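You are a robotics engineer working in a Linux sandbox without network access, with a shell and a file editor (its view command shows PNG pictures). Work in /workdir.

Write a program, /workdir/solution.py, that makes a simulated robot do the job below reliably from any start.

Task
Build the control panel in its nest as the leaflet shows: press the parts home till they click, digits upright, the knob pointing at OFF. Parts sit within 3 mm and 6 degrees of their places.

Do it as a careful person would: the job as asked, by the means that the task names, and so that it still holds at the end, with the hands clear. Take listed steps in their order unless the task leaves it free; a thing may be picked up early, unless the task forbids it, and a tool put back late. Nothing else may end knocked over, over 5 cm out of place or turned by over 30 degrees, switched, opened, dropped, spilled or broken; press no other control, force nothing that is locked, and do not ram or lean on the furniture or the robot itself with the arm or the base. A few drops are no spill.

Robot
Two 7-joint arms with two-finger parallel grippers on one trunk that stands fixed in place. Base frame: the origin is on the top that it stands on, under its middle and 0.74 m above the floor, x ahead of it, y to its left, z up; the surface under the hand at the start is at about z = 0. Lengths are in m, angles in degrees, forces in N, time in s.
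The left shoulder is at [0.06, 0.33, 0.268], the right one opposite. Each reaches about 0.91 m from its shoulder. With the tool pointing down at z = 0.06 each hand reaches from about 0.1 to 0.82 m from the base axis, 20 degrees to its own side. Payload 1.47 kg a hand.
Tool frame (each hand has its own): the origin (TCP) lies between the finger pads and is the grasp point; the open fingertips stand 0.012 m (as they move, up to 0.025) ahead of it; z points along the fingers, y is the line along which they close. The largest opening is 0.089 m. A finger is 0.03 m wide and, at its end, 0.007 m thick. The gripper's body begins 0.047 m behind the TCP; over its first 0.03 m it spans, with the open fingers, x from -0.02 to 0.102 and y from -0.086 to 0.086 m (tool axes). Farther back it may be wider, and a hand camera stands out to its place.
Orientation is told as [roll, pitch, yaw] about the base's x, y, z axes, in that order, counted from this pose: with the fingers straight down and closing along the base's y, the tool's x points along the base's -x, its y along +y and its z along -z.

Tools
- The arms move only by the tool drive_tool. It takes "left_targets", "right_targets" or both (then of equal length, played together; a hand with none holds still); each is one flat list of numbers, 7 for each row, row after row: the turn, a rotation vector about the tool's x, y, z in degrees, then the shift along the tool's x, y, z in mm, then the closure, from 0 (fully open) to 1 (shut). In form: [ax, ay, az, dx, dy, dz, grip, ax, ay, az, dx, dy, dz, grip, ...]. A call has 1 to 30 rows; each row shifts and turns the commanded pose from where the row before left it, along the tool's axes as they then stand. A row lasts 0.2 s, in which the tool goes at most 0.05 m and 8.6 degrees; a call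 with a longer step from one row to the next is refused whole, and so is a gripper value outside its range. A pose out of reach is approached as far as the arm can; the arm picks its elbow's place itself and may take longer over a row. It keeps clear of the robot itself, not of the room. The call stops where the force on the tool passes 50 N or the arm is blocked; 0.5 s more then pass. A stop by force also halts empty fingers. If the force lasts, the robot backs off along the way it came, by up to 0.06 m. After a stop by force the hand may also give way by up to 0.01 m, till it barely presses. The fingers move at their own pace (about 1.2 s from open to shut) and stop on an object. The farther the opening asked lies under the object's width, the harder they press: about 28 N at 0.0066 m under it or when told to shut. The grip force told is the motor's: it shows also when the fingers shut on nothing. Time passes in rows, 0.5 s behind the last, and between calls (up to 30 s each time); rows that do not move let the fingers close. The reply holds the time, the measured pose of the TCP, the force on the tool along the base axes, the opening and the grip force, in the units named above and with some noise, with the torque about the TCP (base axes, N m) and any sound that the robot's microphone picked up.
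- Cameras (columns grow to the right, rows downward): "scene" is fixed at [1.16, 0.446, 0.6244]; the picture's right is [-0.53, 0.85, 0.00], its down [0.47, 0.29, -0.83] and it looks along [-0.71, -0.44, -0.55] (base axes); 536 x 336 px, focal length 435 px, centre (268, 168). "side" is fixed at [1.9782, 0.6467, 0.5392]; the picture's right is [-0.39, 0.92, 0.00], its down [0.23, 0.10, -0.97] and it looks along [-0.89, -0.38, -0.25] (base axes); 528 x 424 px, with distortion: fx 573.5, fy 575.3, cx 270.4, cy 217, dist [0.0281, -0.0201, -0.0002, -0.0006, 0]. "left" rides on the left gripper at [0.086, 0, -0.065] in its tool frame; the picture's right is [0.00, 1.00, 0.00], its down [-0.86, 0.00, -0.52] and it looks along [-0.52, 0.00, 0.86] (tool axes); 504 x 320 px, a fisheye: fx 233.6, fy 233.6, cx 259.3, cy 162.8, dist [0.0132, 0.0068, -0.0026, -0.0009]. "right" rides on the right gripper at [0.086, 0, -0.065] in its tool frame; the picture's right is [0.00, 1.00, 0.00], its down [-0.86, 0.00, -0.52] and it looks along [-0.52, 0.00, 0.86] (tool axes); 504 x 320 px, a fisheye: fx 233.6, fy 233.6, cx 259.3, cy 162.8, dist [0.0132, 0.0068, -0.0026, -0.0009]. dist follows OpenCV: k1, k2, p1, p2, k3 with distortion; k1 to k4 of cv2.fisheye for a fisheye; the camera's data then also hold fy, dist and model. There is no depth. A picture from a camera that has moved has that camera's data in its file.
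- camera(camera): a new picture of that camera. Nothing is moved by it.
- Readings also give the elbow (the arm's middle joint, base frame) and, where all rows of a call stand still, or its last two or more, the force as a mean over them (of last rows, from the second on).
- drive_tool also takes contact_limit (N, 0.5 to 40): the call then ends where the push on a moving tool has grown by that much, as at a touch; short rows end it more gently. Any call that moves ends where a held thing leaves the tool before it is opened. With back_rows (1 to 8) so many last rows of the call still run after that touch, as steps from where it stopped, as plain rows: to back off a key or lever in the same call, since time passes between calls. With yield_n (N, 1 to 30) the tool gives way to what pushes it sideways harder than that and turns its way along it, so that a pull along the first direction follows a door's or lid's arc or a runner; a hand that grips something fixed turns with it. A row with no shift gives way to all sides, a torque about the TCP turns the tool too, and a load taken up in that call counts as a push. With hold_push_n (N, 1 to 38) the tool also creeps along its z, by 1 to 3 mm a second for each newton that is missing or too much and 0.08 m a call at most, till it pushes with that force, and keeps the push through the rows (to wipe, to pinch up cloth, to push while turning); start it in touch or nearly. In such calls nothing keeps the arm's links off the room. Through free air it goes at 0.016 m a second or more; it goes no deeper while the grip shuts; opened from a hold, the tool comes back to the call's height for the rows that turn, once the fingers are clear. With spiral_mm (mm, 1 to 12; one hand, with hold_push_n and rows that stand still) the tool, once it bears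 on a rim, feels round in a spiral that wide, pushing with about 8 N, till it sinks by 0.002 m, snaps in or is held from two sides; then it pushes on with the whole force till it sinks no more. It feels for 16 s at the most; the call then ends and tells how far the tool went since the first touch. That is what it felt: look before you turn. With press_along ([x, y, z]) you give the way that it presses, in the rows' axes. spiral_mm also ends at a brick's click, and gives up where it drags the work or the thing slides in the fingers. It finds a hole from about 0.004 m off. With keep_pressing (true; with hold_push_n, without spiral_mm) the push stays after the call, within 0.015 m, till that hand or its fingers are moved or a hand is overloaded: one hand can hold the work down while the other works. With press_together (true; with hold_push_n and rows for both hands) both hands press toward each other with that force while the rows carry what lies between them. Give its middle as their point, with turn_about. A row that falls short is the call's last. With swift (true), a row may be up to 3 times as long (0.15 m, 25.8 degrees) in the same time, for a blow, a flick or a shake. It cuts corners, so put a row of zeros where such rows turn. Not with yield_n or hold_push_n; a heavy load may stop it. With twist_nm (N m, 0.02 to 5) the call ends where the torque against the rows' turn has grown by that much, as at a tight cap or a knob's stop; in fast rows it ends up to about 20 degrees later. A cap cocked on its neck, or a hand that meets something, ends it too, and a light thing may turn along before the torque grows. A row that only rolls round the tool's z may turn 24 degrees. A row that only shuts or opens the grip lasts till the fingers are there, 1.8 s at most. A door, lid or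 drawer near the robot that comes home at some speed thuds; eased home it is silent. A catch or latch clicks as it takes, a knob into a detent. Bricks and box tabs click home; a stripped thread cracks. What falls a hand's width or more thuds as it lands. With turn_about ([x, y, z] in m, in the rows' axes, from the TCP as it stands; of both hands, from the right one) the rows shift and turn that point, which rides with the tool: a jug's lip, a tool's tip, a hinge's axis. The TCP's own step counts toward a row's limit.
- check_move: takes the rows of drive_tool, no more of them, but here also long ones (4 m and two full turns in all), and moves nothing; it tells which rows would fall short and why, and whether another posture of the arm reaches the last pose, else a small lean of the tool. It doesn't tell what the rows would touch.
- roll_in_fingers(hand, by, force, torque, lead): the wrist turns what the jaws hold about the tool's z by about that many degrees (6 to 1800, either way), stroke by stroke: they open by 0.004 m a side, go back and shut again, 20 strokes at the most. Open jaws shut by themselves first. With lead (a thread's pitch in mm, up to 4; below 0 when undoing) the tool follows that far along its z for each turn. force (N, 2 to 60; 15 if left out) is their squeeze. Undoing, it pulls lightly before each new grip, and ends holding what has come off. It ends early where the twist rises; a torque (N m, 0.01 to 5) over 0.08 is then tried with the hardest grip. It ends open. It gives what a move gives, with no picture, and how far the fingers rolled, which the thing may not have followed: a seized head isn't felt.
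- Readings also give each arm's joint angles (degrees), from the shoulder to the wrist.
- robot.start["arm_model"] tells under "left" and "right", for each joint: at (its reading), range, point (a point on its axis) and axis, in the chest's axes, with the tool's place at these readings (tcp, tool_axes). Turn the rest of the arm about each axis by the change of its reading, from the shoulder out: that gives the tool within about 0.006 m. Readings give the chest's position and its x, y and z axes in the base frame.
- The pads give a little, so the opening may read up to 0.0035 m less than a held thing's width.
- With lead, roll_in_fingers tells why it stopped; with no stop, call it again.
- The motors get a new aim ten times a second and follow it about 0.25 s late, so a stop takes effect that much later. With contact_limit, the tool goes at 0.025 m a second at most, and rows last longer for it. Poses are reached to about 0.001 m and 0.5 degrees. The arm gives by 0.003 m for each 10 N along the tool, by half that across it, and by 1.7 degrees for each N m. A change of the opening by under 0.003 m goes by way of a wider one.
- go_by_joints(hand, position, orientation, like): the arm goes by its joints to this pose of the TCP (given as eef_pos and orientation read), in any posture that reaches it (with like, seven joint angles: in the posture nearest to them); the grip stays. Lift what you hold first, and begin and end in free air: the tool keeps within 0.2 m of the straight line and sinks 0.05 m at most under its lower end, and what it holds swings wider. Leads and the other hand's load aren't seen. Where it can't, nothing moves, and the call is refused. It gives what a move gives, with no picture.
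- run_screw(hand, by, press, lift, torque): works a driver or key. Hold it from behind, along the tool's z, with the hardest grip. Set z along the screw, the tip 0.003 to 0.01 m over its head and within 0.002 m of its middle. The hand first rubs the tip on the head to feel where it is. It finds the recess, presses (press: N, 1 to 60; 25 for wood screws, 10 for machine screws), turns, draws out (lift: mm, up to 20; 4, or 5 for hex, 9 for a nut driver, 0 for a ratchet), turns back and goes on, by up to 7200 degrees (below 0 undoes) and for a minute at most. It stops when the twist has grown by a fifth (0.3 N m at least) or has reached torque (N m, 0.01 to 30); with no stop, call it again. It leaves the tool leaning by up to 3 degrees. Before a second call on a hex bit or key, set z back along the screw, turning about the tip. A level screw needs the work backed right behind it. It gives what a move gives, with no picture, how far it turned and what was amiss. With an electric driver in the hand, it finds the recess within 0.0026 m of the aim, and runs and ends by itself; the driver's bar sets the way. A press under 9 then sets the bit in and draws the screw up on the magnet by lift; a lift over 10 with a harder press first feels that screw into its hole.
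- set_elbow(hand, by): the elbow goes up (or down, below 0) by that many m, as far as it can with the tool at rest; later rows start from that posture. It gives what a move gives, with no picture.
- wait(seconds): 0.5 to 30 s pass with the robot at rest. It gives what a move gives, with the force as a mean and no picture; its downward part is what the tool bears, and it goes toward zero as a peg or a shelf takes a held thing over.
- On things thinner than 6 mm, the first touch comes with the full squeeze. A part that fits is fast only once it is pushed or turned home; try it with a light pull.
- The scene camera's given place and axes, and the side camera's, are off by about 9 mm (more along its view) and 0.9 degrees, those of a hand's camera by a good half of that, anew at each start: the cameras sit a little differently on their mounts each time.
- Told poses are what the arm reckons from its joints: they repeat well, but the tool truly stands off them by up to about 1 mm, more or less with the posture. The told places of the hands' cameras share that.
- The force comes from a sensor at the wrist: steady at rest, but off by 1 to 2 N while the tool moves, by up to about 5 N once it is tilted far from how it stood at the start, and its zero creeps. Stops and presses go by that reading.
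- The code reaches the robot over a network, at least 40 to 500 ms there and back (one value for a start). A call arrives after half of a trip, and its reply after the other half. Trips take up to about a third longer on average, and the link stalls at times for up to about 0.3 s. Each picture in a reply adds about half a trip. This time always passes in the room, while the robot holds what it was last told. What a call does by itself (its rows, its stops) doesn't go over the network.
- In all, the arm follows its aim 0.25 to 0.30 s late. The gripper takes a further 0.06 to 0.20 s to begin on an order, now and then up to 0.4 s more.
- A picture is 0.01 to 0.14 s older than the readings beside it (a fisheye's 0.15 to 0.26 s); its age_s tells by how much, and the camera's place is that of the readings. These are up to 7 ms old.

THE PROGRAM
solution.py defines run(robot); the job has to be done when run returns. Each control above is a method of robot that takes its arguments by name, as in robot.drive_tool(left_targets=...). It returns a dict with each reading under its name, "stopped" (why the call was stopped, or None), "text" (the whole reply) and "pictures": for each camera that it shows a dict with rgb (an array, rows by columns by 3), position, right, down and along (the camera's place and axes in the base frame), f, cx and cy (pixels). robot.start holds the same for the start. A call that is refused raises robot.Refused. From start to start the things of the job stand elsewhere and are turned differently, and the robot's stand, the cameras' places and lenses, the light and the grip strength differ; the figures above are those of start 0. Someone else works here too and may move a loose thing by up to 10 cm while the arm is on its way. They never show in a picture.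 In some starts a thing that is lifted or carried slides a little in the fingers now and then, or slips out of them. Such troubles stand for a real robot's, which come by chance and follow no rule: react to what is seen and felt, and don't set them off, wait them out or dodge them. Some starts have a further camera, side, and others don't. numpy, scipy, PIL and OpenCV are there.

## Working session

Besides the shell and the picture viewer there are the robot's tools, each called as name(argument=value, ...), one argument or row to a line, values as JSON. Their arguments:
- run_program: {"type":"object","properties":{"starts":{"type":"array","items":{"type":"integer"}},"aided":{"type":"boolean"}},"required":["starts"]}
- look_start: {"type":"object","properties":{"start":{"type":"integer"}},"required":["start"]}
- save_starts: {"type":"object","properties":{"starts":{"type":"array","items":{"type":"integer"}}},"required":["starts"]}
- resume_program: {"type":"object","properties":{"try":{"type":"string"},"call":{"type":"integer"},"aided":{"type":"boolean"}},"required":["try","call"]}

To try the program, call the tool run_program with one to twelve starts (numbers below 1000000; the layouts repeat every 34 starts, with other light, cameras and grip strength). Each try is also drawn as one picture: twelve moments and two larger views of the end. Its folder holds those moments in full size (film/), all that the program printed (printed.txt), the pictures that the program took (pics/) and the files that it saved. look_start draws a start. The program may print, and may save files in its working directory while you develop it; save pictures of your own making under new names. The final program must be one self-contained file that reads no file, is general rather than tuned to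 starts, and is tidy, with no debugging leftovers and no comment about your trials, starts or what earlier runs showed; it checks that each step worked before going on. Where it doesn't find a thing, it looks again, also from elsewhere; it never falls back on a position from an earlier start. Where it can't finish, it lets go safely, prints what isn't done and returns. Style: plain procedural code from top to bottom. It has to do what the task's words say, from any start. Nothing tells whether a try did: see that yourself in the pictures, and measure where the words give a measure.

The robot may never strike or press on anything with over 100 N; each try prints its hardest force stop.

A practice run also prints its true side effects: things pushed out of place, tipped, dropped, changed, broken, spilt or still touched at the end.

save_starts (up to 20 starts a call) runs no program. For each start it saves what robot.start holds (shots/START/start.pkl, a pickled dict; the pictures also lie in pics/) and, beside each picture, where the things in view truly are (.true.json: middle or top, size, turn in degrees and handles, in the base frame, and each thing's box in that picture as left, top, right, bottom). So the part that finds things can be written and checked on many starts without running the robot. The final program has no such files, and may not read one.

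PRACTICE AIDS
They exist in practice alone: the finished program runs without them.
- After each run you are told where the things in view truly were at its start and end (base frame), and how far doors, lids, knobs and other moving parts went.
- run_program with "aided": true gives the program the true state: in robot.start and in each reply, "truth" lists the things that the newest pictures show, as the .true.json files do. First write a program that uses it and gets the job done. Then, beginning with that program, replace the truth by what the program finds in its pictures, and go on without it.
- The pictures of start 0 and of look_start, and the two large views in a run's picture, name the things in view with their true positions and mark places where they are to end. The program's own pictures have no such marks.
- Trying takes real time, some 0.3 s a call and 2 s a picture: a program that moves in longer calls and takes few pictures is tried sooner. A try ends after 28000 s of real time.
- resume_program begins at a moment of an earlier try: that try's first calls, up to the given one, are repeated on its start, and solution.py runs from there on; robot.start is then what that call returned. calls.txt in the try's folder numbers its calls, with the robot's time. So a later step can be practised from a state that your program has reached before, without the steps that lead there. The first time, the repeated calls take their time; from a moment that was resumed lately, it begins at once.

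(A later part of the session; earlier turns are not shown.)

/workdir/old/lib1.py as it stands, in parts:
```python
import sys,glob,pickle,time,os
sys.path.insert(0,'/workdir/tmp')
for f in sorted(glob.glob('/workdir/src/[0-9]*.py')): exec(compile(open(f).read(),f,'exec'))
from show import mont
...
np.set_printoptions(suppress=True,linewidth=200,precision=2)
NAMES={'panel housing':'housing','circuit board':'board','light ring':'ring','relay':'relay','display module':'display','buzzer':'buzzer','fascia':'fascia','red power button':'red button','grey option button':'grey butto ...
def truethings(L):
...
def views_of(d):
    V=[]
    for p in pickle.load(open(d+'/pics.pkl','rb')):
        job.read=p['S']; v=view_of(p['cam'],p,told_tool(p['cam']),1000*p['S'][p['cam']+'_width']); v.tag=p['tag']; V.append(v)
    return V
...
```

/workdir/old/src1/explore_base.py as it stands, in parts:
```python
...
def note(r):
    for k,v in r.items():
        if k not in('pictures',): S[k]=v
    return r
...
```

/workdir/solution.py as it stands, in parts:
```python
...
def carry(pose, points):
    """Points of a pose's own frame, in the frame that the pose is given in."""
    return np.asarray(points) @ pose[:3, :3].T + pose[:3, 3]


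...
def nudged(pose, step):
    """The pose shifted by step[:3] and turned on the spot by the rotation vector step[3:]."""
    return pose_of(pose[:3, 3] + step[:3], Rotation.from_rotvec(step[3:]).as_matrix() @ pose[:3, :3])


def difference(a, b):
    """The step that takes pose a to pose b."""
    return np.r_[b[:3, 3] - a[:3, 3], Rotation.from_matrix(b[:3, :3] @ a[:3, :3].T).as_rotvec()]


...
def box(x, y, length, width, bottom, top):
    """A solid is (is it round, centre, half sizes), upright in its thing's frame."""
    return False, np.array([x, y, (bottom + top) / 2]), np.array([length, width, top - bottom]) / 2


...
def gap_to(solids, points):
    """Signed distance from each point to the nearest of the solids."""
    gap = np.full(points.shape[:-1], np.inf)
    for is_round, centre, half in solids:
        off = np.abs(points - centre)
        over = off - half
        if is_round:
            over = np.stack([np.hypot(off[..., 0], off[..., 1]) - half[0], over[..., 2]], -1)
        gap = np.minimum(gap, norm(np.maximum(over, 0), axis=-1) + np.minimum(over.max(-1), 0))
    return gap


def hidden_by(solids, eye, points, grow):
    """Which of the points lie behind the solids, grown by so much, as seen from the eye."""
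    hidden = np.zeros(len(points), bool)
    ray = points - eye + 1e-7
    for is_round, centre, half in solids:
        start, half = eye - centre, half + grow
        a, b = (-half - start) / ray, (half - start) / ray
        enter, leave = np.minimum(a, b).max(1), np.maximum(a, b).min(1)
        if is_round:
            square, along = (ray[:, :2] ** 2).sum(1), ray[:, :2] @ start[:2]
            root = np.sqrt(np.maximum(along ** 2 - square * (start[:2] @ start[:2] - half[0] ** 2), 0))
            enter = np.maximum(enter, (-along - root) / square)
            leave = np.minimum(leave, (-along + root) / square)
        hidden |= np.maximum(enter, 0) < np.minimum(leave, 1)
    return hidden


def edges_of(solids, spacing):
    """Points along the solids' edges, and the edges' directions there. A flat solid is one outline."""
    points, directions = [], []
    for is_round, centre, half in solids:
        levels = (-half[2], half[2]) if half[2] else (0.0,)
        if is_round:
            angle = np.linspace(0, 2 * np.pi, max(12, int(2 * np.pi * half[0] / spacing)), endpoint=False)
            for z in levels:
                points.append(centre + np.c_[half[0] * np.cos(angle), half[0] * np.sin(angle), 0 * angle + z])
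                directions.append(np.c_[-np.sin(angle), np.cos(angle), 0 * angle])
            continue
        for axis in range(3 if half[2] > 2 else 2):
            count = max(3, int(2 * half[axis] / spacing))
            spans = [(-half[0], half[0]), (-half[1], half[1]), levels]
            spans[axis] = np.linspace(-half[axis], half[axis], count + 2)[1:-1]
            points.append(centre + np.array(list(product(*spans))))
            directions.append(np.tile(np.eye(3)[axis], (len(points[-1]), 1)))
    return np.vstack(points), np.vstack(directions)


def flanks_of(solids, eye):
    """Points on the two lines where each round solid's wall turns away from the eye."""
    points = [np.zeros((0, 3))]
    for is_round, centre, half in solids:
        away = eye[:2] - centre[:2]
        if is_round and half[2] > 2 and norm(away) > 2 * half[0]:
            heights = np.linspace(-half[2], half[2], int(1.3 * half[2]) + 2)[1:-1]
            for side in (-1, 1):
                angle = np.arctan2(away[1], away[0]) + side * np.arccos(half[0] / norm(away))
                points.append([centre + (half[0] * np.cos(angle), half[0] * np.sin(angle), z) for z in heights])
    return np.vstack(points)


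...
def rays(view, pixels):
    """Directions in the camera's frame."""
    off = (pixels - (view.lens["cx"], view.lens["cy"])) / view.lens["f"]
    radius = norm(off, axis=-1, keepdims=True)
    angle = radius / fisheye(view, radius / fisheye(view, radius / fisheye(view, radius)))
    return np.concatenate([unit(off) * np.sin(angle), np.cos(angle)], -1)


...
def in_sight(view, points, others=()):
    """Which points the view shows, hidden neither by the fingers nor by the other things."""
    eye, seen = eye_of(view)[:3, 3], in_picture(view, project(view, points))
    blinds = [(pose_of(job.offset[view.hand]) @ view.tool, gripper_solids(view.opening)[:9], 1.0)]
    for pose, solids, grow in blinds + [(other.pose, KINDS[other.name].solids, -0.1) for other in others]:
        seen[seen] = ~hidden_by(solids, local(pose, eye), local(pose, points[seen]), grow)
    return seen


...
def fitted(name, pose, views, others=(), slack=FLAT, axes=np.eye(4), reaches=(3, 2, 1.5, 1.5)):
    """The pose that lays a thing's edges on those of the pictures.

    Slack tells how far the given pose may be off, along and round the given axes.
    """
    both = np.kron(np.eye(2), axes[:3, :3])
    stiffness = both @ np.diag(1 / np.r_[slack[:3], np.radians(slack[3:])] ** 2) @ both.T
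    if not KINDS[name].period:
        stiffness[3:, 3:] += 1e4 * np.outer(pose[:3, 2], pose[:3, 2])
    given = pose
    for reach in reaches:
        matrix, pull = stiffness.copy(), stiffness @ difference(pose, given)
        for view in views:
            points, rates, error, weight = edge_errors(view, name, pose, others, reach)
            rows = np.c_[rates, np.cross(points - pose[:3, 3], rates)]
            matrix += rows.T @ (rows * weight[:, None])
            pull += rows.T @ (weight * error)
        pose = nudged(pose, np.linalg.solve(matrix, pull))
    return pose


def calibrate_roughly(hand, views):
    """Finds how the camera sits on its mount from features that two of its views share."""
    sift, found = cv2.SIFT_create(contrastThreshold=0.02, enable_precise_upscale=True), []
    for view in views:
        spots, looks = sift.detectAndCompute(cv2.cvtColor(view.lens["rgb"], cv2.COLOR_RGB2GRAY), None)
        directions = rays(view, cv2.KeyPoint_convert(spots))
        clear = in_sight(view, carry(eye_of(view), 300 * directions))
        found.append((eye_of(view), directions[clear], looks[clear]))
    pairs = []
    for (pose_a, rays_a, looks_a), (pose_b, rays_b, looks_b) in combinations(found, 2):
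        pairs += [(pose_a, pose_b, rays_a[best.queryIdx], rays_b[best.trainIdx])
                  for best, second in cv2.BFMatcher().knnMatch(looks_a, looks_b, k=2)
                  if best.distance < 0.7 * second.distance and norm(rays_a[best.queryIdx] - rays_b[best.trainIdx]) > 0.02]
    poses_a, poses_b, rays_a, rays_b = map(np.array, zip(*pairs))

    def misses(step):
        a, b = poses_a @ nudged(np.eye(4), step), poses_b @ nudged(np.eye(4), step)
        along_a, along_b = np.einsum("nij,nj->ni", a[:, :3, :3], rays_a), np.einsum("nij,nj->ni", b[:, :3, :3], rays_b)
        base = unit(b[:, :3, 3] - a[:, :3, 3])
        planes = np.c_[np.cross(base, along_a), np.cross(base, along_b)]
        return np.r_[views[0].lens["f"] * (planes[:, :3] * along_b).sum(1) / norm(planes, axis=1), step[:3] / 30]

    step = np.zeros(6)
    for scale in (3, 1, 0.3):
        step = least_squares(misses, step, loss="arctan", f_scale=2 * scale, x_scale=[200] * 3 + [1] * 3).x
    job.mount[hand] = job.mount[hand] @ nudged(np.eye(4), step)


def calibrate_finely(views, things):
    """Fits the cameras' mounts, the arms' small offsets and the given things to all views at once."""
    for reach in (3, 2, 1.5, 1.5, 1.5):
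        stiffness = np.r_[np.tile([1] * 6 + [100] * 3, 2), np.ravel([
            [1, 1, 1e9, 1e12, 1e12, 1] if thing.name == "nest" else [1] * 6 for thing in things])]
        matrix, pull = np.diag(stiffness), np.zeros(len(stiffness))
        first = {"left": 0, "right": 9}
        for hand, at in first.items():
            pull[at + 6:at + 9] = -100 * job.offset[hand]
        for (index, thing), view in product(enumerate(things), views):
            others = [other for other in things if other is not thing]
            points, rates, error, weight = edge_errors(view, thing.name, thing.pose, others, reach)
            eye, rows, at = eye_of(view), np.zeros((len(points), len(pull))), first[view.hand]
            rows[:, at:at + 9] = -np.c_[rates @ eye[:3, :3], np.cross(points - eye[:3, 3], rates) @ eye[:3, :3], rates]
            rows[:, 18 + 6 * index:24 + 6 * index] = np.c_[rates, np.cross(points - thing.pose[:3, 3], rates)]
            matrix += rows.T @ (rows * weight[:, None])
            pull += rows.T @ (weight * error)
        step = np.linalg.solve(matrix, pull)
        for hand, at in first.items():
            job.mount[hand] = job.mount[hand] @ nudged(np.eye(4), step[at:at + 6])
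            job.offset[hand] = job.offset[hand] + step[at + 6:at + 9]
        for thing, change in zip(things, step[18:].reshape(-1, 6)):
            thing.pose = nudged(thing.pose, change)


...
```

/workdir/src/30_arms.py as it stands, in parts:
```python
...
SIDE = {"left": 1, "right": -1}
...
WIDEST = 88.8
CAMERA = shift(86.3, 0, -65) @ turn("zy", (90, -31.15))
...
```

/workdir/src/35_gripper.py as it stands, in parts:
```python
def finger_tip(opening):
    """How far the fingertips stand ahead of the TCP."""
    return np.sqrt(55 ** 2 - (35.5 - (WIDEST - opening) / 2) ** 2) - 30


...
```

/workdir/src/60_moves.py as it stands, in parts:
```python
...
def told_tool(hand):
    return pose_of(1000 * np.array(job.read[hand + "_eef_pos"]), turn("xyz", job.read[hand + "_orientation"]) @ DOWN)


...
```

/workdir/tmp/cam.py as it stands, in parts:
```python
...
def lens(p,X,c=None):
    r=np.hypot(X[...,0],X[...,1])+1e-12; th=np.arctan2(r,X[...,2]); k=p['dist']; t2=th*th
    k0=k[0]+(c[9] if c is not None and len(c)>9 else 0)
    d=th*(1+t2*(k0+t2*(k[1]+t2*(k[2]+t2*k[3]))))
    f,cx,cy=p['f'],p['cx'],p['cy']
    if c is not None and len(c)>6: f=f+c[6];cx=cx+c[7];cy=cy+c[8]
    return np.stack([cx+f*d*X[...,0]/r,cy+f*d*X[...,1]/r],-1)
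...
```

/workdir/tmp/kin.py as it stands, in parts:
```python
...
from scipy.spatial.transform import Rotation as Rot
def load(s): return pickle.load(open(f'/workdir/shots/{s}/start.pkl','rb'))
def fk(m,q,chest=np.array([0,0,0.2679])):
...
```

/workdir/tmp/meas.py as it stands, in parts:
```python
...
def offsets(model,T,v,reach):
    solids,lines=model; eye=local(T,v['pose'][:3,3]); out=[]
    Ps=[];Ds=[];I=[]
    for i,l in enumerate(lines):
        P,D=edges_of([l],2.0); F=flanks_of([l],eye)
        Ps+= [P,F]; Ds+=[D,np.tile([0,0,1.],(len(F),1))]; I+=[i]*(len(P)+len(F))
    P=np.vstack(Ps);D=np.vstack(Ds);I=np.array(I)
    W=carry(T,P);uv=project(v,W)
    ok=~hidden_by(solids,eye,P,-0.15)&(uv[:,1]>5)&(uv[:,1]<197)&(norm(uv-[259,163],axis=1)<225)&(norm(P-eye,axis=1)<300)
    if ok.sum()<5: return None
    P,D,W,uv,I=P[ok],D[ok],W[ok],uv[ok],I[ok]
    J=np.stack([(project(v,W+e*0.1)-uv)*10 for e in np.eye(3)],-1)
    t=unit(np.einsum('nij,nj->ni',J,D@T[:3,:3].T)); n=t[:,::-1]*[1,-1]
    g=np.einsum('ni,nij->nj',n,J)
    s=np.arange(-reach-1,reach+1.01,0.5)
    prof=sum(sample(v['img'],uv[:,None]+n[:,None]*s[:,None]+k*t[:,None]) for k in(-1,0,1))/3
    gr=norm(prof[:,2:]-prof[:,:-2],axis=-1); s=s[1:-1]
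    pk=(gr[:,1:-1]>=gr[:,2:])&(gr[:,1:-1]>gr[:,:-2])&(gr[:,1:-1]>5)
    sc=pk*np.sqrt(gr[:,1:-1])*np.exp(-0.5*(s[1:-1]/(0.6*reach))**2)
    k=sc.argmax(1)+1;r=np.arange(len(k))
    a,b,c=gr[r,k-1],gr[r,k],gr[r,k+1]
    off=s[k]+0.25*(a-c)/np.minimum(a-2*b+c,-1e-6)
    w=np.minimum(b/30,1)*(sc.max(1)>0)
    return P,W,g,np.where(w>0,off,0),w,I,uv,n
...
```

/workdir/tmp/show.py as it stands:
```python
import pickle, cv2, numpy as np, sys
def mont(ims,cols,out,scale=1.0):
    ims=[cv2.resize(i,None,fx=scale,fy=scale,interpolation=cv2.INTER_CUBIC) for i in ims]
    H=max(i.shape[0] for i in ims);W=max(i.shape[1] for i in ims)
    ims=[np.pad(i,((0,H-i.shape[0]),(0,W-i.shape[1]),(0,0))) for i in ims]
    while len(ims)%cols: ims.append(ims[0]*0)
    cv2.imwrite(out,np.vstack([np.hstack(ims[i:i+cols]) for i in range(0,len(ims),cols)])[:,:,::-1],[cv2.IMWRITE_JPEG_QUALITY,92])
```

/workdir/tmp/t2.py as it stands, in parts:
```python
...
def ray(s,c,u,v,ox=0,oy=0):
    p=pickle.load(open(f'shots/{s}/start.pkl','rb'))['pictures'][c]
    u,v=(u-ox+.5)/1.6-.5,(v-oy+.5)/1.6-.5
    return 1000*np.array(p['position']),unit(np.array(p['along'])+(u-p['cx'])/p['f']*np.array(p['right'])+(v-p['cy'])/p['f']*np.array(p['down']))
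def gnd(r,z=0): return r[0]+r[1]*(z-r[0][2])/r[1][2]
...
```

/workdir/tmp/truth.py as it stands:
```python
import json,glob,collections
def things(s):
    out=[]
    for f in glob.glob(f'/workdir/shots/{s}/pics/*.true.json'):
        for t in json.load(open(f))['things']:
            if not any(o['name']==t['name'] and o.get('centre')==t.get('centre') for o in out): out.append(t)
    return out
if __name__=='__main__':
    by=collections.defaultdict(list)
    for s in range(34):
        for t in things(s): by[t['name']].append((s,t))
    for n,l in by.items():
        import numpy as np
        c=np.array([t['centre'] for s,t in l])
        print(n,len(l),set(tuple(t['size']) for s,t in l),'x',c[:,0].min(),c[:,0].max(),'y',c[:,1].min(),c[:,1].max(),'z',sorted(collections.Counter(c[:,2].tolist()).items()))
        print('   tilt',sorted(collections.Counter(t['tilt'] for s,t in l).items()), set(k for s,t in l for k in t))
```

```bash
cd /workdir; mkdir -p old; cp -r src old/src1; cp tmp/lib.py old/lib1.py; rm src/explore_base.py
cat > src/00_head.py <<'E'
"""Builds the control panel in its nest, step by step as the leaflet shows.

Lengths are in mm and angles in degrees. A pose is a 4 x 4 matrix in the base frame.
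"""
from functools import lru_cache
from itertools import combinations, product
from types import SimpleNamespace

import cv2
import numpy as np
from numpy.linalg import inv, norm
from scipy import ndimage
from scipy.optimize import least_squares
from scipy.spatial.transform import Rotation

# The robot, its newest readings and all that is known of the bench.
job = SimpleNamespace()
dice = np.random.default_rng(1)


E
cat > src/10_geometry.py <<'E'
# ------------------------------------------------------------------ geometry

def pose_of(position=(0.0, 0.0, 0.0), rotation=np.eye(3)):
    pose = np.zeros(np.shape(position)[:-1] + (4, 4))
    pose[..., :3, :3], pose[..., :3, 3], pose[..., 3, 3] = rotation[..., :3, :3], position, 1
    return pose


def turn(axes, degrees):
    return pose_of(rotation=Rotation.from_euler(axes, degrees, degrees=True).as_matrix())


def shift(x=0.0, y=0.0, z=0.0):
    return pose_of((x, y, z))


def carry(pose, points):
    """Points of a pose's own frame, in the frame that the pose is given in."""
    return np.asarray(points) @ pose[:3, :3].T + pose[:3, 3]


def local(pose, points):
    return (np.asarray(points) - pose[:3, 3]) @ pose[:3, :3]


def nudged(pose, step):
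    """The pose shifted by step[:3] and turned on the spot by the rotation vector step[3:]."""
    return pose_of(pose[..., :3, 3] + step[..., :3], Rotation.from_rotvec(step[..., 3:]).as_matrix() @ pose[..., :3, :3])


def difference(a, b):
    """The step that takes pose a to pose b."""
    return np.r_[b[:3, 3] - a[:3, 3], Rotation.from_matrix(b[:3, :3] @ a[:3, :3].T).as_rotvec()]


def yaw_of(pose):
    return np.degrees(np.arctan2(pose[1, 0], pose[0, 0]))


def tilt_of(pose):
    return np.degrees(np.arccos(np.clip(pose[2, 2], -1, 1)))


def wrapped(degrees, period=360.0):
    return (degrees + period / 2) % period - period / 2


def unit(vectors):
    return vectors / (norm(vectors, axis=-1, keepdims=True) + 1e-12)


def box(x, y, length, width, bottom, top):
    """A solid is (is it round, centre, half sizes), upright in its thing's frame."""
    return False, np.array([x, y, (bottom + top) / 2]), np.array([length, width, top - bottom]) / 2


def drum(x, y, diameter, bottom, top):
    return (True,) + box(x, y, diameter, diameter, bottom, top)[1:]


def gap_to(solids, points):
    """Signed distance from each point to the nearest of the solids."""
    gap = np.full(points.shape[:-1], np.inf)
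    for is_round, centre, half in solids:
        x, y, z = np.moveaxis(np.abs(points - centre), -1, 0)
        over = np.array([np.hypot(x, y) - half[0], z - half[2]] if is_round else [x - half[0], y - half[1], z - half[2]])
        gap = np.minimum(gap, norm(np.maximum(over, 0), axis=0) + np.minimum(over.max(0), 0))
    return gap


def hidden_by(solids, eye, points, grow):
    """Which of the points lie behind the solids, grown by so much, as seen from the eye."""
    ray = points - eye + 1e-7
    hidden = np.zeros(ray.shape[:-1], bool)
    for is_round, centre, half in solids:
        start, half, enter, leave = eye - centre, half + grow, 0, 1
        if is_round:
            square = ray[..., 0] ** 2 + ray[..., 1] ** 2
            along = ray[..., 0] * start[..., 0] + ray[..., 1] * start[..., 1]
            root = np.sqrt(np.maximum(along ** 2 - square * ((start[..., :2] ** 2).sum(-1) - half[0] ** 2), 0))
            enter, leave = np.maximum((-along - root) / square, 0), np.minimum((-along + root) / square, 1)
        for axis in range(2 * is_round, 3):
            middle, span = -start[..., axis] / ray[..., axis], half[axis] / np.abs(ray[..., axis])
            enter, leave = np.maximum(enter, middle - span), np.minimum(leave, middle + span)
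        hidden |= enter < leave
    return hidden


def edges_of(solids, spacing):
    """Points along the solids' edges, and the edges' directions there. A flat solid is one outline."""
    points, directions = [], []
    for is_round, centre, half in solids:
        levels = (-half[2], half[2]) if half[2] else (0.0,)
        if is_round:
            angle = np.linspace(0, 2 * np.pi, max(8, int(2 * np.pi * half[0] / spacing)), endpoint=False)
            for z in levels:
                points.append(centre + np.c_[half[0] * np.cos(angle), half[0] * np.sin(angle), 0 * angle + z])
                directions.append(np.c_[-np.sin(angle), np.cos(angle), 0 * angle])
            continue
        for axis in range(3 if half[2] > 2 else 2):
            count = max(3, int(2 * half[axis] / spacing))
            spans = [(-half[0], half[0]), (-half[1], half[1]), levels]
            spans[axis] = np.linspace(-half[axis], half[axis], 2 * count + 1)[1::2]
            points.append(centre + np.array(list(product(*spans))))
            directions.append(np.tile(np.eye(3)[axis], (len(points[-1]), 1)))
    return np.vstack(points), np.vstack(directions)


def flanks_of(solids, eye):
    """Points on the two lines where each round solid's wall turns away from the eye."""
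    points = [np.zeros((0, 3))]
    for is_round, centre, half in solids:
        away = eye[:2] - centre[:2]
        if is_round and half[2] > 2 and norm(away) > 2 * half[0]:
            heights = np.linspace(-half[2], half[2], int(1.3 * half[2]) + 2)[1:-1]
            for side in (-1, 1):
                angle = np.arctan2(away[1], away[0]) + side * np.arccos(half[0] / norm(away))
                points.append([centre + (half[0] * np.cos(angle), half[0] * np.sin(angle), z) for z in heights])
    return np.vstack(points)


def skin_of(solids, middle, size):
    """Points strewn over the surface of solids that fill a box of this middle and size."""
    points = middle + size * dice.uniform(-0.5, 0.5, (4000, 3))
    points = points[gap_to(solids, points) < 0][:300 if size[0] > 100 else 120]
    outward = unit(gap_to(solids, points[:, None] + 1e-3 * np.eye(3)) - gap_to(solids, points)[:, None])
    return points - gap_to(solids, points)[:, None] * outward


E
cat > src/20_parts.py <<'E'
# ------------------------------------------------------------------ the things on the bench
# A thing's frame has its origin under its middle. Seen from the panel's front, x is to the right.

# Means and spreads of the logarithms of green, red / green and blue / green, counted from the table's.
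COLOURS = {
    "table": ((-0.15, 0.01, -0.02), (0.4, 0.035, 0.055)),
    "pale": ((0.1, -0.07, 0.16), (0.4, 0.05, 0.07)),
    "dark": ((-1.0, -0.07, 0.15), (0.35, 0.08, 0.12)),
    "green": ((-0.4, -0.6, -0.2), (0.5, 0.25, 0.15)),
    "cyan": ((0.0, -0.45, 0.24), (0.5, 0.15, 0.08)),
    "blue": ((-0.7, -0.3, 0.7), (0.6, 0.25, 0.25)),
    "red": ((-0.7, 0.8, 0.05), (0.6, 0.35, 0.2)),
}


def kind_of(period, **paint):
    """A kind of thing from its solids, grouped by colour. Flat solids are marks on the others.

    The period is the turn after which it looks the same, 0 for a round thing.
    """
    shapes = [shape for group in paint.values() for shape in group]
    solids = [shape for shape in shapes if shape[2][2]]
    corners = np.array([centre + sign * half for _, centre, half in solids for sign in (-1, 1)])
    size, middle = np.ptp(corners, axis=0), (corners.min(0) + corners.max(0)) / 2
    skin = skin_of(solids, middle, size)
    colours = np.full(len(skin), -1)
    for colour, group in paint.items():
        colours[gap_to(group, skin) < 0.1] = list(COLOURS).index(colour) if colour in COLOURS else -1
    return SimpleNamespace(solids=solids, size=size, middle=middle, period=period, large=size[0] > 100,
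                           edges=edges_of(shapes, max(size.max() / 120, 3.0 if size[0] > 100 else 1.5)),
                           skin=skin[colours >= 0], colours=colours[colours >= 0])


def thing_at(name, pose, kind=None):
    return SimpleNamespace(name=name, pose=pose, kind=kind or KINDS[name], views=[], seated=False)


def middle_of(thing):
    return carry(thing.pose, thing.kind.middle)


def button(diameter):
    return [drum(0, 0, diameter, 7, 18), drum(0, 0, 8.6, 0, 7)]


def rack(width, height):
    return [box(x, 0, 12, width, 0, height) for x in (-97, 97)] + [box(0, 0, 182, 16, 0, 3)]


BUTTON_XS = (-24, 2, 28, 54, 80, 118, -120)
KINDS = {
    "nest": kind_of(360, pale=[box(0, -5, 349, 113, 0, 12)],
                    dark=[box(x, 0, 8.4, 59.2, 12, 21.2) for x in (-149.8, 149.8)]
                    + [box(x, y, 38.2, 7.9, 12, 21.2) for x in (-134.9, 134.9) for y in (-33.55, 33.55)]
                    + [drum(x, y, 10, 12.4, 12.4) for x in (-166, 166) for y in (43, -53)]),
    "leaflet": kind_of(360, pale=[box(0, 148.5, 420, 297, -3, 0)]),
    "tester": kind_of(180, pale=[box(0, 0, 200, 240, 0, 100)]),
    "tray": kind_of(180, dark=[box(0, 0, 150, 70, 0, 12.5)]),
    "high rack": kind_of(180, dark=rack(70, 16)),
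    "low rack": kind_of(180, dark=rack(60, 12)),
    "housing": kind_of(180, dark=[box(0, y, 290, 3, 0, 30) for y in (-27.5, 27.5)]
                       + [box(x, 0, 3, 52, 0, 30) for x in (-143.5, 143.5)] + [box(0, 0, 284, 52, 0, 3)]),
    "board": kind_of(360, green=[box(0, 0, 283, 51, 0, 3)],
                     dark=[box(-118, 11, 20.8, 23, 3, 8.5), box(120, 11, 20.8, 23, 3, 8.5),
                           drum(88, 11, 19, 3, 8.5), box(40, 11, 49, 25, 3, 8.5)],
                     other=[box(-17.5, 8, 22, 20, 3, 20.5), drum(-72, 0, 20, 3, 21), drum(-72, 0, 6, 21, 41)]
                     + [drum(x, -16, 4, 7, 21.3) for x in BUTTON_XS]),
    "fascia": kind_of(360, pale=[box(0, 0, 290, 58, 6, 12)],
                      other=[drum(-72, 0, 42.6, 12, 12), box(40, 11, 44.6, 20.6, 12, 12)]
                      + [drum(x, -16, 9.3, 12, 12) for x in BUTTON_XS]),
    "buzzer": kind_of(0, dark=[drum(0, 0, 14, 0, 17)], other=[drum(0, 0, 4, 17, 17)]),
    "relay": kind_of(180, blue=[box(0, 0, 16, 18, 0, 17)], pale=[box(0, 0, 11.5, 12.5, 17, 17)]),
    "display": kind_of(360, pale=[box(0, 0, 44, 20, 0, 20)], dark=[box(0, 0, 41, 17, 20, 20)]),
    "ring": kind_of(0, cyan=[drum(0, 0, 42, 0, 26)], other=[drum(0, 0, 21, 26, 26)]),
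    "grey button": kind_of(0, pale=button(14)),
    "green button": kind_of(0, green=button(15)),
    "red button": kind_of(0, red=button(14)),
    "window": kind_of(180, dark=[box(0, 0, 50, 26, 4, 11), box(0, 0, 44, 20, 0, 4)],
                      other=[box(0, 0, 42.7, 19, 11, 11)]),
    "knob": kind_of(360, pale=[drum(0, 0, 35, 0, 20)], other=[box(0, 10.5, 2.5, 13, 20, 20)]),
}

# Where the parts belong in the nest's frame, in the order of the leaflet.
SEATS = [(name, shift(x, y, z)) for name, x, y, z in (
    ("housing", 0, 0, 12), ("board", 0, 0, 19.2),
    ("buzzer", 88, 11, 24), ("relay", 120, 11, 24), ("relay", -118, 11, 24),
    ("display", 40, 11, 24), ("ring", -72, 0, 22.2), ("fascia", 0, 0, 36),
    *[("grey button", x, -16, 40.5) for x in BUTTON_XS[:5]],
    ("green button", 118, -16, 40.5), ("red button", -120, -16, 40.5),
    ("window", 40, 11, 44), ("knob", -72, 0, 49))]
PARTS = [name for name, _ in SEATS]
SMALL_PARTS = [name for name in dict.fromkeys(PARTS) if not KINDS[name].large]


def rests_of(kind):
    """The poses in which a thing can lie with its middle above the origin, upright first."""
    tips = [(0, 0), (90, 0), (180, 0)] + [(0, 90)] * (not kind.solids[0][0])
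    return [shift(z=np.abs(turn("xy", tip)[2, :3]) @ kind.size / 2) @ turn("xy", tip) @ pose_of(-kind.middle)
            for tip in tips[:1 if kind.large else None]]


E
python - <<'E'
import re
s=open('/workdir/src/30_arms.py').read()
g=open('/workdir/src/35_gripper.py').read()
open('/workdir/src/35_gripper.py','w').write('''def finger_tip(opening):
    """How far the fingertips stand ahead of the TCP."""
    return np.sqrt(55 ** 2 - (35.5 - (WIDEST - opening) / 2) ** 2) - 30


@lru_cache
def gripper_kind(opening):
    """Fingers, links, body and camera in the tool's frame."""
    tip = finger_tip(opening)
    finger = [(30, 0, 7, 43, 0), (16, 7, 12, 43, 7), (20, 0, 22, 55, 38), (24, 0, 36, 72, 52)]
    return kind_of(360, dark=[box(0, side * (opening + inner + outer) / 2, width, outer - inner, tip - back, tip - front)
                              for width, inner, outer, back, front in finger for side in (-1, 1)]
                   + [box(0, 0, 44, 104, -110, -46), box(-9, 0, 100, 108, -150, -69), box(72, 0, 82, 36, -104, -51)])


def gripper_at(tool, opening):
    return thing_at("gripper", tool, gripper_kind(round(opening)))


''')
E
cat > src/40_vision.py <<'E'
# ------------------------------------------------------------------ seeing with the hand cameras

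def told_pose(picture):
    axes = np.array([picture["right"], picture["down"], picture["along"]]).T
    return pose_of(1000 * np.array(picture["position"]), Rotation.from_matrix(axes).as_matrix())


def tones_of(rgb):
    red, green, blue = np.log(cv2.GaussianBlur(np.float32(rgb), None, 0.7) + 12).transpose(2, 0, 1)
    return np.dstack([green, red - green, blue - green])


def likeness(tones, mean, spread):
    return np.exp(-0.5 * (((tones - np.float32(mean)) / np.float32(spread)) ** 2).sum(-1, keepdims=True))


def table_tone(picture):
    """The commonest tone near beige."""
    tones, table = tones_of(picture["rgb"]), (5.1, 0.08, -0.2)
    for spread in (0.06, 0.04, 0.03, 0.02, 0.02, 0.02):
        weight = likeness(tones, table, (0.3, spread, spread))
        table = (weight * tones).sum((0, 1)) / weight.sum()
    return table


def colours_of(rgb, table):
    """For each pixel the chances of the colours, judged against the table round about."""
    tones = tones_of(rgb)
    small = tones[2::4, 2::4]
    weight = likeness(small, table, (0.3, 0.025, 0.025))
    near = (cv2.GaussianBlur(weight * small, None, 5) + 0.02 * table) / (cv2.GaussianBlur(weight, None, 5) + 0.02)[..., None]
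    tones -= cv2.resize(near, tones.shape[1::-1])
    odds = np.dstack([likeness(tones, mean, spread) for mean, spread in COLOURS.values()])
    return odds / (odds.sum(-1, keepdims=True) + np.float32(1e-4))


def view_of(hand, picture, tool, opening):
    """A picture with its colours and its field of edge directions (doubled angles, as complex numbers)."""
    rgb = np.float32(picture["rgb"])
    soft = cv2.GaussianBlur(np.sqrt(rgb + 10), None, 0.8)
    slope = cv2.Sobel(soft, -1, 1, 0) + 1j * cv2.Sobel(soft, -1, 0, 1)
    power = (np.abs(slope) ** 2).sum(-1)
    return SimpleNamespace(hand=hand, lens=picture, tool=tool, opening=opening, rgb=rgb,
                           field=(slope ** 2).sum(-1) / (power + 3 + 4 * np.median(power)),
                           colours=colours_of(rgb, job.table[hand]))


def eye_of(view):
    return pose_of(job.offset[view.hand]) @ view.tool @ job.mount[view.hand]


def fisheye(view, angle):
    return np.polyval([*view.lens["dist"][::-1], 1], angle ** 2)


def project(view, points):
    seen = local(eye_of(view), points)
    aside = np.hypot(seen[..., :1], seen[..., 1:2]) + 1e-9
    angle = np.minimum(np.arctan2(aside, seen[..., 2:]), 1.4)
    return seen[..., :2] * (view.lens["f"] * angle * fisheye(view, angle) / aside) + (view.lens["cx"], view.lens["cy"])


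def rays(view, pixels):
    """Directions in the camera's frame."""
    off = (pixels - (view.lens["cx"], view.lens["cy"])) / view.lens["f"]
    radius = norm(off, axis=-1, keepdims=True)
    angle = radius / fisheye(view, radius / fisheye(view, radius / fisheye(view, radius)))
    return np.concatenate([unit(off) * np.sin(angle), np.cos(angle)], -1)


def sample(image, pixels):
    values = cv2.remap(image, pixels.reshape(len(pixels), -1, 2).astype(np.float32), None, cv2.INTER_CUBIC)
    return values.reshape(pixels.shape[:-1] + image.shape[2:])


def in_sight(view, points, others=()):
    """Which points the view shows, hidden neither by the fingers nor by the other things."""
    x, y = np.moveaxis(project(view, points), -1, 0)
    seen = ((x > 5) & (y > 5) & (x < view.rgb.shape[1] - 6) & (y < view.rgb.shape[0] - 6)
            & (np.hypot(x - view.lens["cx"], y - view.lens["cy"]) < view.lens["f"]))
    eye, gripper = eye_of(view)[:3, 3], gripper_at(pose_of(job.offset[view.hand]) @ view.tool, view.opening)
    centre = points.reshape(-1, 3).mean(0, keepdims=True)
    reach = np.abs(points - centre).max() * 1.5
    blinds = [(gripper.pose, gripper.kind.solids[:9], 1.0, y > view.lens["cy"] - 15)] + [
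        (other.pose, other.kind.solids, -0.1, True) for other in others
        if hidden_by([(False, other.kind.middle, other.kind.size / 2)], local(other.pose, eye),
                     local(other.pose, centre), reach)]
    for pose, solids, grow, near in blinds:
        asked = seen & near
        if asked.any():
            seen[asked] = ~hidden_by(solids, local(pose, eye), local(pose, points[asked]), grow)
    return seen


def agreement(kind, poses, views, others):
    """For each of these poses of a thing, how well the views show its colours and its edges (0 to 1)."""
    edges, directions = (values[::1 + len(values) // 250] for values in kind.edges)
    probes, count = np.vstack([kind.skin, edges]), len(kind.skin)
    points = probes @ poses[:, :3, :3].transpose(0, 2, 1) + poses[:, None, :3, 3]
    ahead = points[:, count:] + 0.1 * directions @ poses[:, :3, :3].transpose(0, 2, 1)
    hits, tries = np.zeros((2, len(poses), len(probes)))
    for view in views:
        seen = in_sight(view, points, others)
        seen &= ~hidden_by(kind.solids, (inv(poses) @ eye_of(view))[:, None, :3, 3], probes, -0.15)
        pixels = project(view, points)
        along = (project(view, ahead) - pixels[:, count:]) @ (1, 1j) + 1e-9
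        x, y = np.moveaxis(np.rint(pixels * seen[..., None]).astype(int), -1, 0)
        hits += seen * np.c_[view.colours[y[:, :count], x[:, :count], kind.colours],
                             -(view.field[y[:, count:], x[:, count:]] * along.conj() / along).real]
        tries += seen
    return np.mean([hit.mean(1) / (tried.mean(1) + 0.05)
                    for hit, tried in zip(np.hsplit(hits, [count]), np.hsplit(tries, [count]))], 0)


def edge_errors(view, kind, pose, others, reach):
    """Edge points in sight, their pixels per mm across the edge, how far off the picture's edge is, and a weight."""
    eye = local(pose, eye_of(view)[:3, 3])
    flanks = flanks_of(kind.solids, eye)
    points = np.vstack([kind.edges[0], flanks])
    directions = np.vstack([kind.edges[1], np.tile((0, 0, 1), (len(flanks), 1))])
    seen = in_sight(view, carry(pose, points), others) & ~hidden_by(kind.solids, eye, points, -0.15)
    points, directions = carry(pose, points[seen]), directions[seen] @ pose[:3, :3].T
    if not len(points):
        return points, points, np.zeros(0), np.zeros(0)
    pixels = project(view, points)
    rates = 10 * (project(view, points[:, None] + 0.1 * np.eye(3)) - pixels[:, None])
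    along = unit(np.einsum("ni,nij->nj", directions, rates))
    normals, steps = along[:, ::-1] * (1, -1), np.arange(-reach - 1, reach + 1.1, 0.5)
    across = pixels[:, None] + normals[:, None] * steps[:, None]
    profile = sum(sample(view.rgb, across + k * along[:, None]) for k in (-1, 0, 1)) / 3
    slope = norm(profile[:, 2:] - profile[:, :-2], axis=-1)
    before, here, after = slope[:, :-2], slope[:, 1:-1], slope[:, 2:]
    merit = ((here >= after) & (here > before) & (here > 4)) * np.sqrt(here) * np.exp(-1.4 * (steps[2:-2] / reach) ** 2)
    best = np.arange(len(points)), merit.argmax(1)
    error = steps[2:-2][best[1]] + np.clip(
        0.25 * (before - after)[best] / np.minimum((before + after - 2 * here)[best], -1e-6), -0.5, 0.5)
    weight = (merit[best] > 0) * np.minimum(here[best] / 25, 1) / (1 + (error / (0.3 * reach)) ** 2)
    return points, np.einsum("nij,nj->ni", rates, normals), error, weight


FLAT = (20, 20, 0.001, 0.001, 0.001, 30)
FREE = (20, 20, 20, 30, 30, 30)


def fitted(kind, pose, views, others=(), slack=FLAT, axes=np.eye(4), reaches=(3, 2, 1.5, 1.5)):
    """The pose that lays a thing's edges on those of the pictures.

    Slack tells how far the given pose may be off, along and round the given axes.
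    """
    both = np.kron(np.eye(2), axes[:3, :3])
    stiffness = both @ np.diag(1 / np.r_[slack[:3], np.radians(slack[3:])] ** 2) @ both.T
    if not kind.period:
        stiffness[3:, 3:] += 1e6 * np.outer(pose[:3, 2], pose[:3, 2])
    given = pose
    for reach in reaches:
        matrix, pull = stiffness.copy(), stiffness @ difference(pose, given)
        for view in views:
            points, rates, error, weight = edge_errors(view, kind, pose, others, reach)
            rows = np.c_[rates, np.cross(points - pose[:3, 3], rates)]
            matrix += rows.T @ (rows * weight[:, None])
            pull += rows.T @ (weight * error)
        pose = nudged(pose, np.linalg.solve(matrix, pull))
    return pose


def calibrate_roughly(hand, views):
    """Finds how the camera sits on its mount from features that two of its views share."""
    sift, found = cv2.SIFT_create(contrastThreshold=0.02, enable_precise_upscale=True), []
    for view in views:
        spots, looks = sift.detectAndCompute(cv2.cvtColor(view.lens["rgb"], cv2.COLOR_RGB2GRAY), None)
        directions = rays(view, cv2.KeyPoint_convert(spots))
        clear = in_sight(view, carry(eye_of(view), 300 * directions))
        found.append((eye_of(view), directions[clear], looks[clear]))
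    pairs = []
    for (pose_a, rays_a, looks_a), (pose_b, rays_b, looks_b) in combinations(found, 2):
        pairs += [(pose_a, pose_b, rays_a[best.queryIdx], rays_b[best.trainIdx])
                  for best, second in cv2.BFMatcher().knnMatch(looks_a, looks_b, k=2)
                  if best.distance < 0.7 * second.distance and norm(rays_a[best.queryIdx] - rays_b[best.trainIdx]) > 0.02]
    poses_a, poses_b, rays_a, rays_b = map(np.array, zip(*pairs))

    def misses(step, scale):
        a, b = poses_a @ nudged(np.eye(4), step), poses_b @ nudged(np.eye(4), step)
        along_a, along_b = np.einsum("nij,nj->ni", a[:, :3, :3], rays_a), np.einsum("nij,nj->ni", b[:, :3, :3], rays_b)
        base = unit(b[:, :3, 3] - a[:, :3, 3])
        planes = np.c_[np.cross(base, along_a), np.cross(base, along_b)]
        pixels = views[0].lens["f"] * (planes[:, :3] * along_b).sum(1) / norm(planes, axis=1)
        return np.r_[pixels / np.hypot(1, pixels / scale), step[:3] / 8]

    step = np.zeros(6)
    for scale in (6, 2, 0.7):
        step = least_squares(misses, step, x_scale=[200] * 3 + [1] * 3, args=(scale,)).x
    job.mount[hand] = job.mount[hand] @ nudged(np.eye(4), step)


def calibrate_finely(views, things):
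    """Fits the cameras' mounts, the arms' small offsets and the given things to all views at once."""
    first = {"left": 0, "right": 9}
    stiffness = np.r_[np.tile([1] * 6 + [100] * 3, 2),
                      np.ravel([[1, 1, 1e9, 1e12, 1e12, 1] if thing.name == "nest" else [1] * 6 for thing in things])]
    for reach in (3, 3, 2, 2, 1.5, 1.5, 1.5):
        matrix, pull = np.diag(stiffness), np.zeros(len(stiffness))
        for hand, at in first.items():
            pull[at + 6:at + 9] = -100 * job.offset[hand]
        for (index, thing), view in product(enumerate(things), views):
            others = [other for other in things if other is not thing]
            points, rates, error, weight = edge_errors(view, thing.kind, thing.pose, others, reach)
            eye, rows, at = eye_of(view), np.zeros((len(points), len(pull))), first[view.hand]
            rows[:, at:at + 9] = -np.c_[rates @ eye[:3, :3], np.cross(points - eye[:3, 3], rates) @ eye[:3, :3], rates]
            rows[:, 18 + 6 * index:24 + 6 * index] = np.c_[rates, np.cross(points - thing.pose[:3, 3], rates)]
            matrix += rows.T @ (rows * weight[:, None])
            pull += rows.T @ (weight * error)
        step = np.linalg.solve(matrix, pull)
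        for hand, at in first.items():
            job.mount[hand] = job.mount[hand] @ nudged(np.eye(4), step[at:at + 6])
            job.offset[hand] = job.offset[hand] + step[at + 6:at + 9]
        for thing, change in zip(things, step[18:].reshape(-1, 6)):
            thing.pose = nudged(thing.pose, change)


E
cat > tmp/lib.py <<'E'
import sys,glob,pickle,time,os
os.environ['OMP_NUM_THREADS']='1'; os.environ['OPENBLAS_NUM_THREADS']='1'
sys.path.insert(0,'/workdir/tmp')
for f in sorted(glob.glob('/workdir/src/[0-9]*.py')): exec(compile(open(f).read(),f,'exec'))
cv2.setNumThreads(1)
from show import mont
import truth as TR
np.set_printoptions(suppress=True,linewidth=200,precision=2)
NAMES={'panel housing':'housing','circuit board':'board','light ring':'ring','relay':'relay','display module':'display','buzzer':'buzzer','fascia':'fascia','red power button':'red button','grey option button':'grey button','green start button':'green button','display window':'window','program knob':'knob'}
def truethings(L):
    out=[]
    for t in L:
        n=NAMES.get(t['name'])
        if n: out.append(thing_at(n,pose_of(1000*np.array(t['centre']))@turn('z',t['yaw'])@pose_of(-KINDS[n].middle))); out[-1].tilt=t['tilt']
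    return out
def reset(s):
    d=pickle.load(open(f'/workdir/shots/{s}/start.pkl','rb')) if isinstance(s,int) else s
    job.read=dict(d); job.things=[]; job.views=[]
    job.mount={h:inv(told_tool(h))@told_pose(d['pictures'][h]) for h in SIDE}; job.offset={h:np.zeros(3) for h in SIDE}
    job.table={h:table_tone(d['pictures'][h]) for h in SIDE}; job.held={h:None for h in SIDE}
def views_of(d,idx=None):
    V=[]
    for i,p in enumerate(pickle.load(open(d+'/pics.pkl','rb'))):
        if idx is not None and i not in idx: continue
        job.read=p['S']; v=view_of(p['cam'],p,told_tool(p['cam']),1000*p['S'][p['cam']+'_width']); v.tag=p['tag']; V.append(v)
    return V
def draw(things,v,sc=3,crop=None,gamma=0.8):
    im=cv2.resize((255*(v.rgb/255)**gamma).astype('u1'),None,fx=sc,fy=sc,interpolation=cv2.INTER_CUBIC)
    for t in things:
        P=edge_errors(v,t.kind,t.pose,[o for o in things if o is not t],2)[0]
        for u in project(v,P):
            x,y=np.round((u+0.5)*sc-0.5).astype(int); im[y:y+1+(sc>2),x:x+1+(sc>2)]=(255,0,255)
    if crop: im=im[max(0,int(crop[1]*sc)):int(crop[3]*sc),max(0,int(crop[0]*sc)):int(crop[2]*sc)]
    return im
def pp(T): return f"{T[:3,3].round(1)} yaw {yaw_of(T):.1f} tilt {tilt_of(T):.1f}"
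def dd(a,b): d=difference(a,b); return np.r_[d[:3],np.degrees(d[3:])].round(2)
E
python -c "
exec(open('tmp/lib.py').read())
for n,k in KINDS.items(): print(n,len(k.edges[0]),len(k.skin),np.bincount(k.colours))
print(len(gripper_kind(20).edges[0]))
reset(26);t=time.time();V=views_of('runs/007_start26');print(time.time()-t,len(V))
for h in SIDE: calibrate_roughly(h,[v for v in V if v.hand==h]); print(dd(CAMERA,job.mount[h]),time.time()-t)
"
```

```text
nest 1156 300 [  0 281  19]
leaflet 816 300 [  0 300]
tester 716 300 [  0 300]
tray 308 300 [  0   0 300]
high rack 516 300 [  0   0 300]
low rack 484 300 [  0   0 300]
housing 1556 300 [  0   0 300]
board 958 237 [  0   0  74 163]
fascia 619 274 [  0 274]
buzzer 66 118 [  0   0 118]
relay 162 120 [ 0 23  0  0  0 97]
display 296 120 [ 0 95 25]
ring 217 104 [  0   0   0   0 104]
grey button 94 120 [  0 120]
green button 98 120 [  0   0   0 120]
red button 94 120 [  0   0   0   0   0   0 120]
window 464 100 [  0   0 100]
knob 168 119 [  0 119]
1612
0.9357891082763672 14
[ 0.63 -1.38 -1.89 -0.39 -0.02 -0.32] 1.6965398788452148
[ 5.02 -0.37  0.37  0.02  0.02 -0.38] 2.4334850311279297
```

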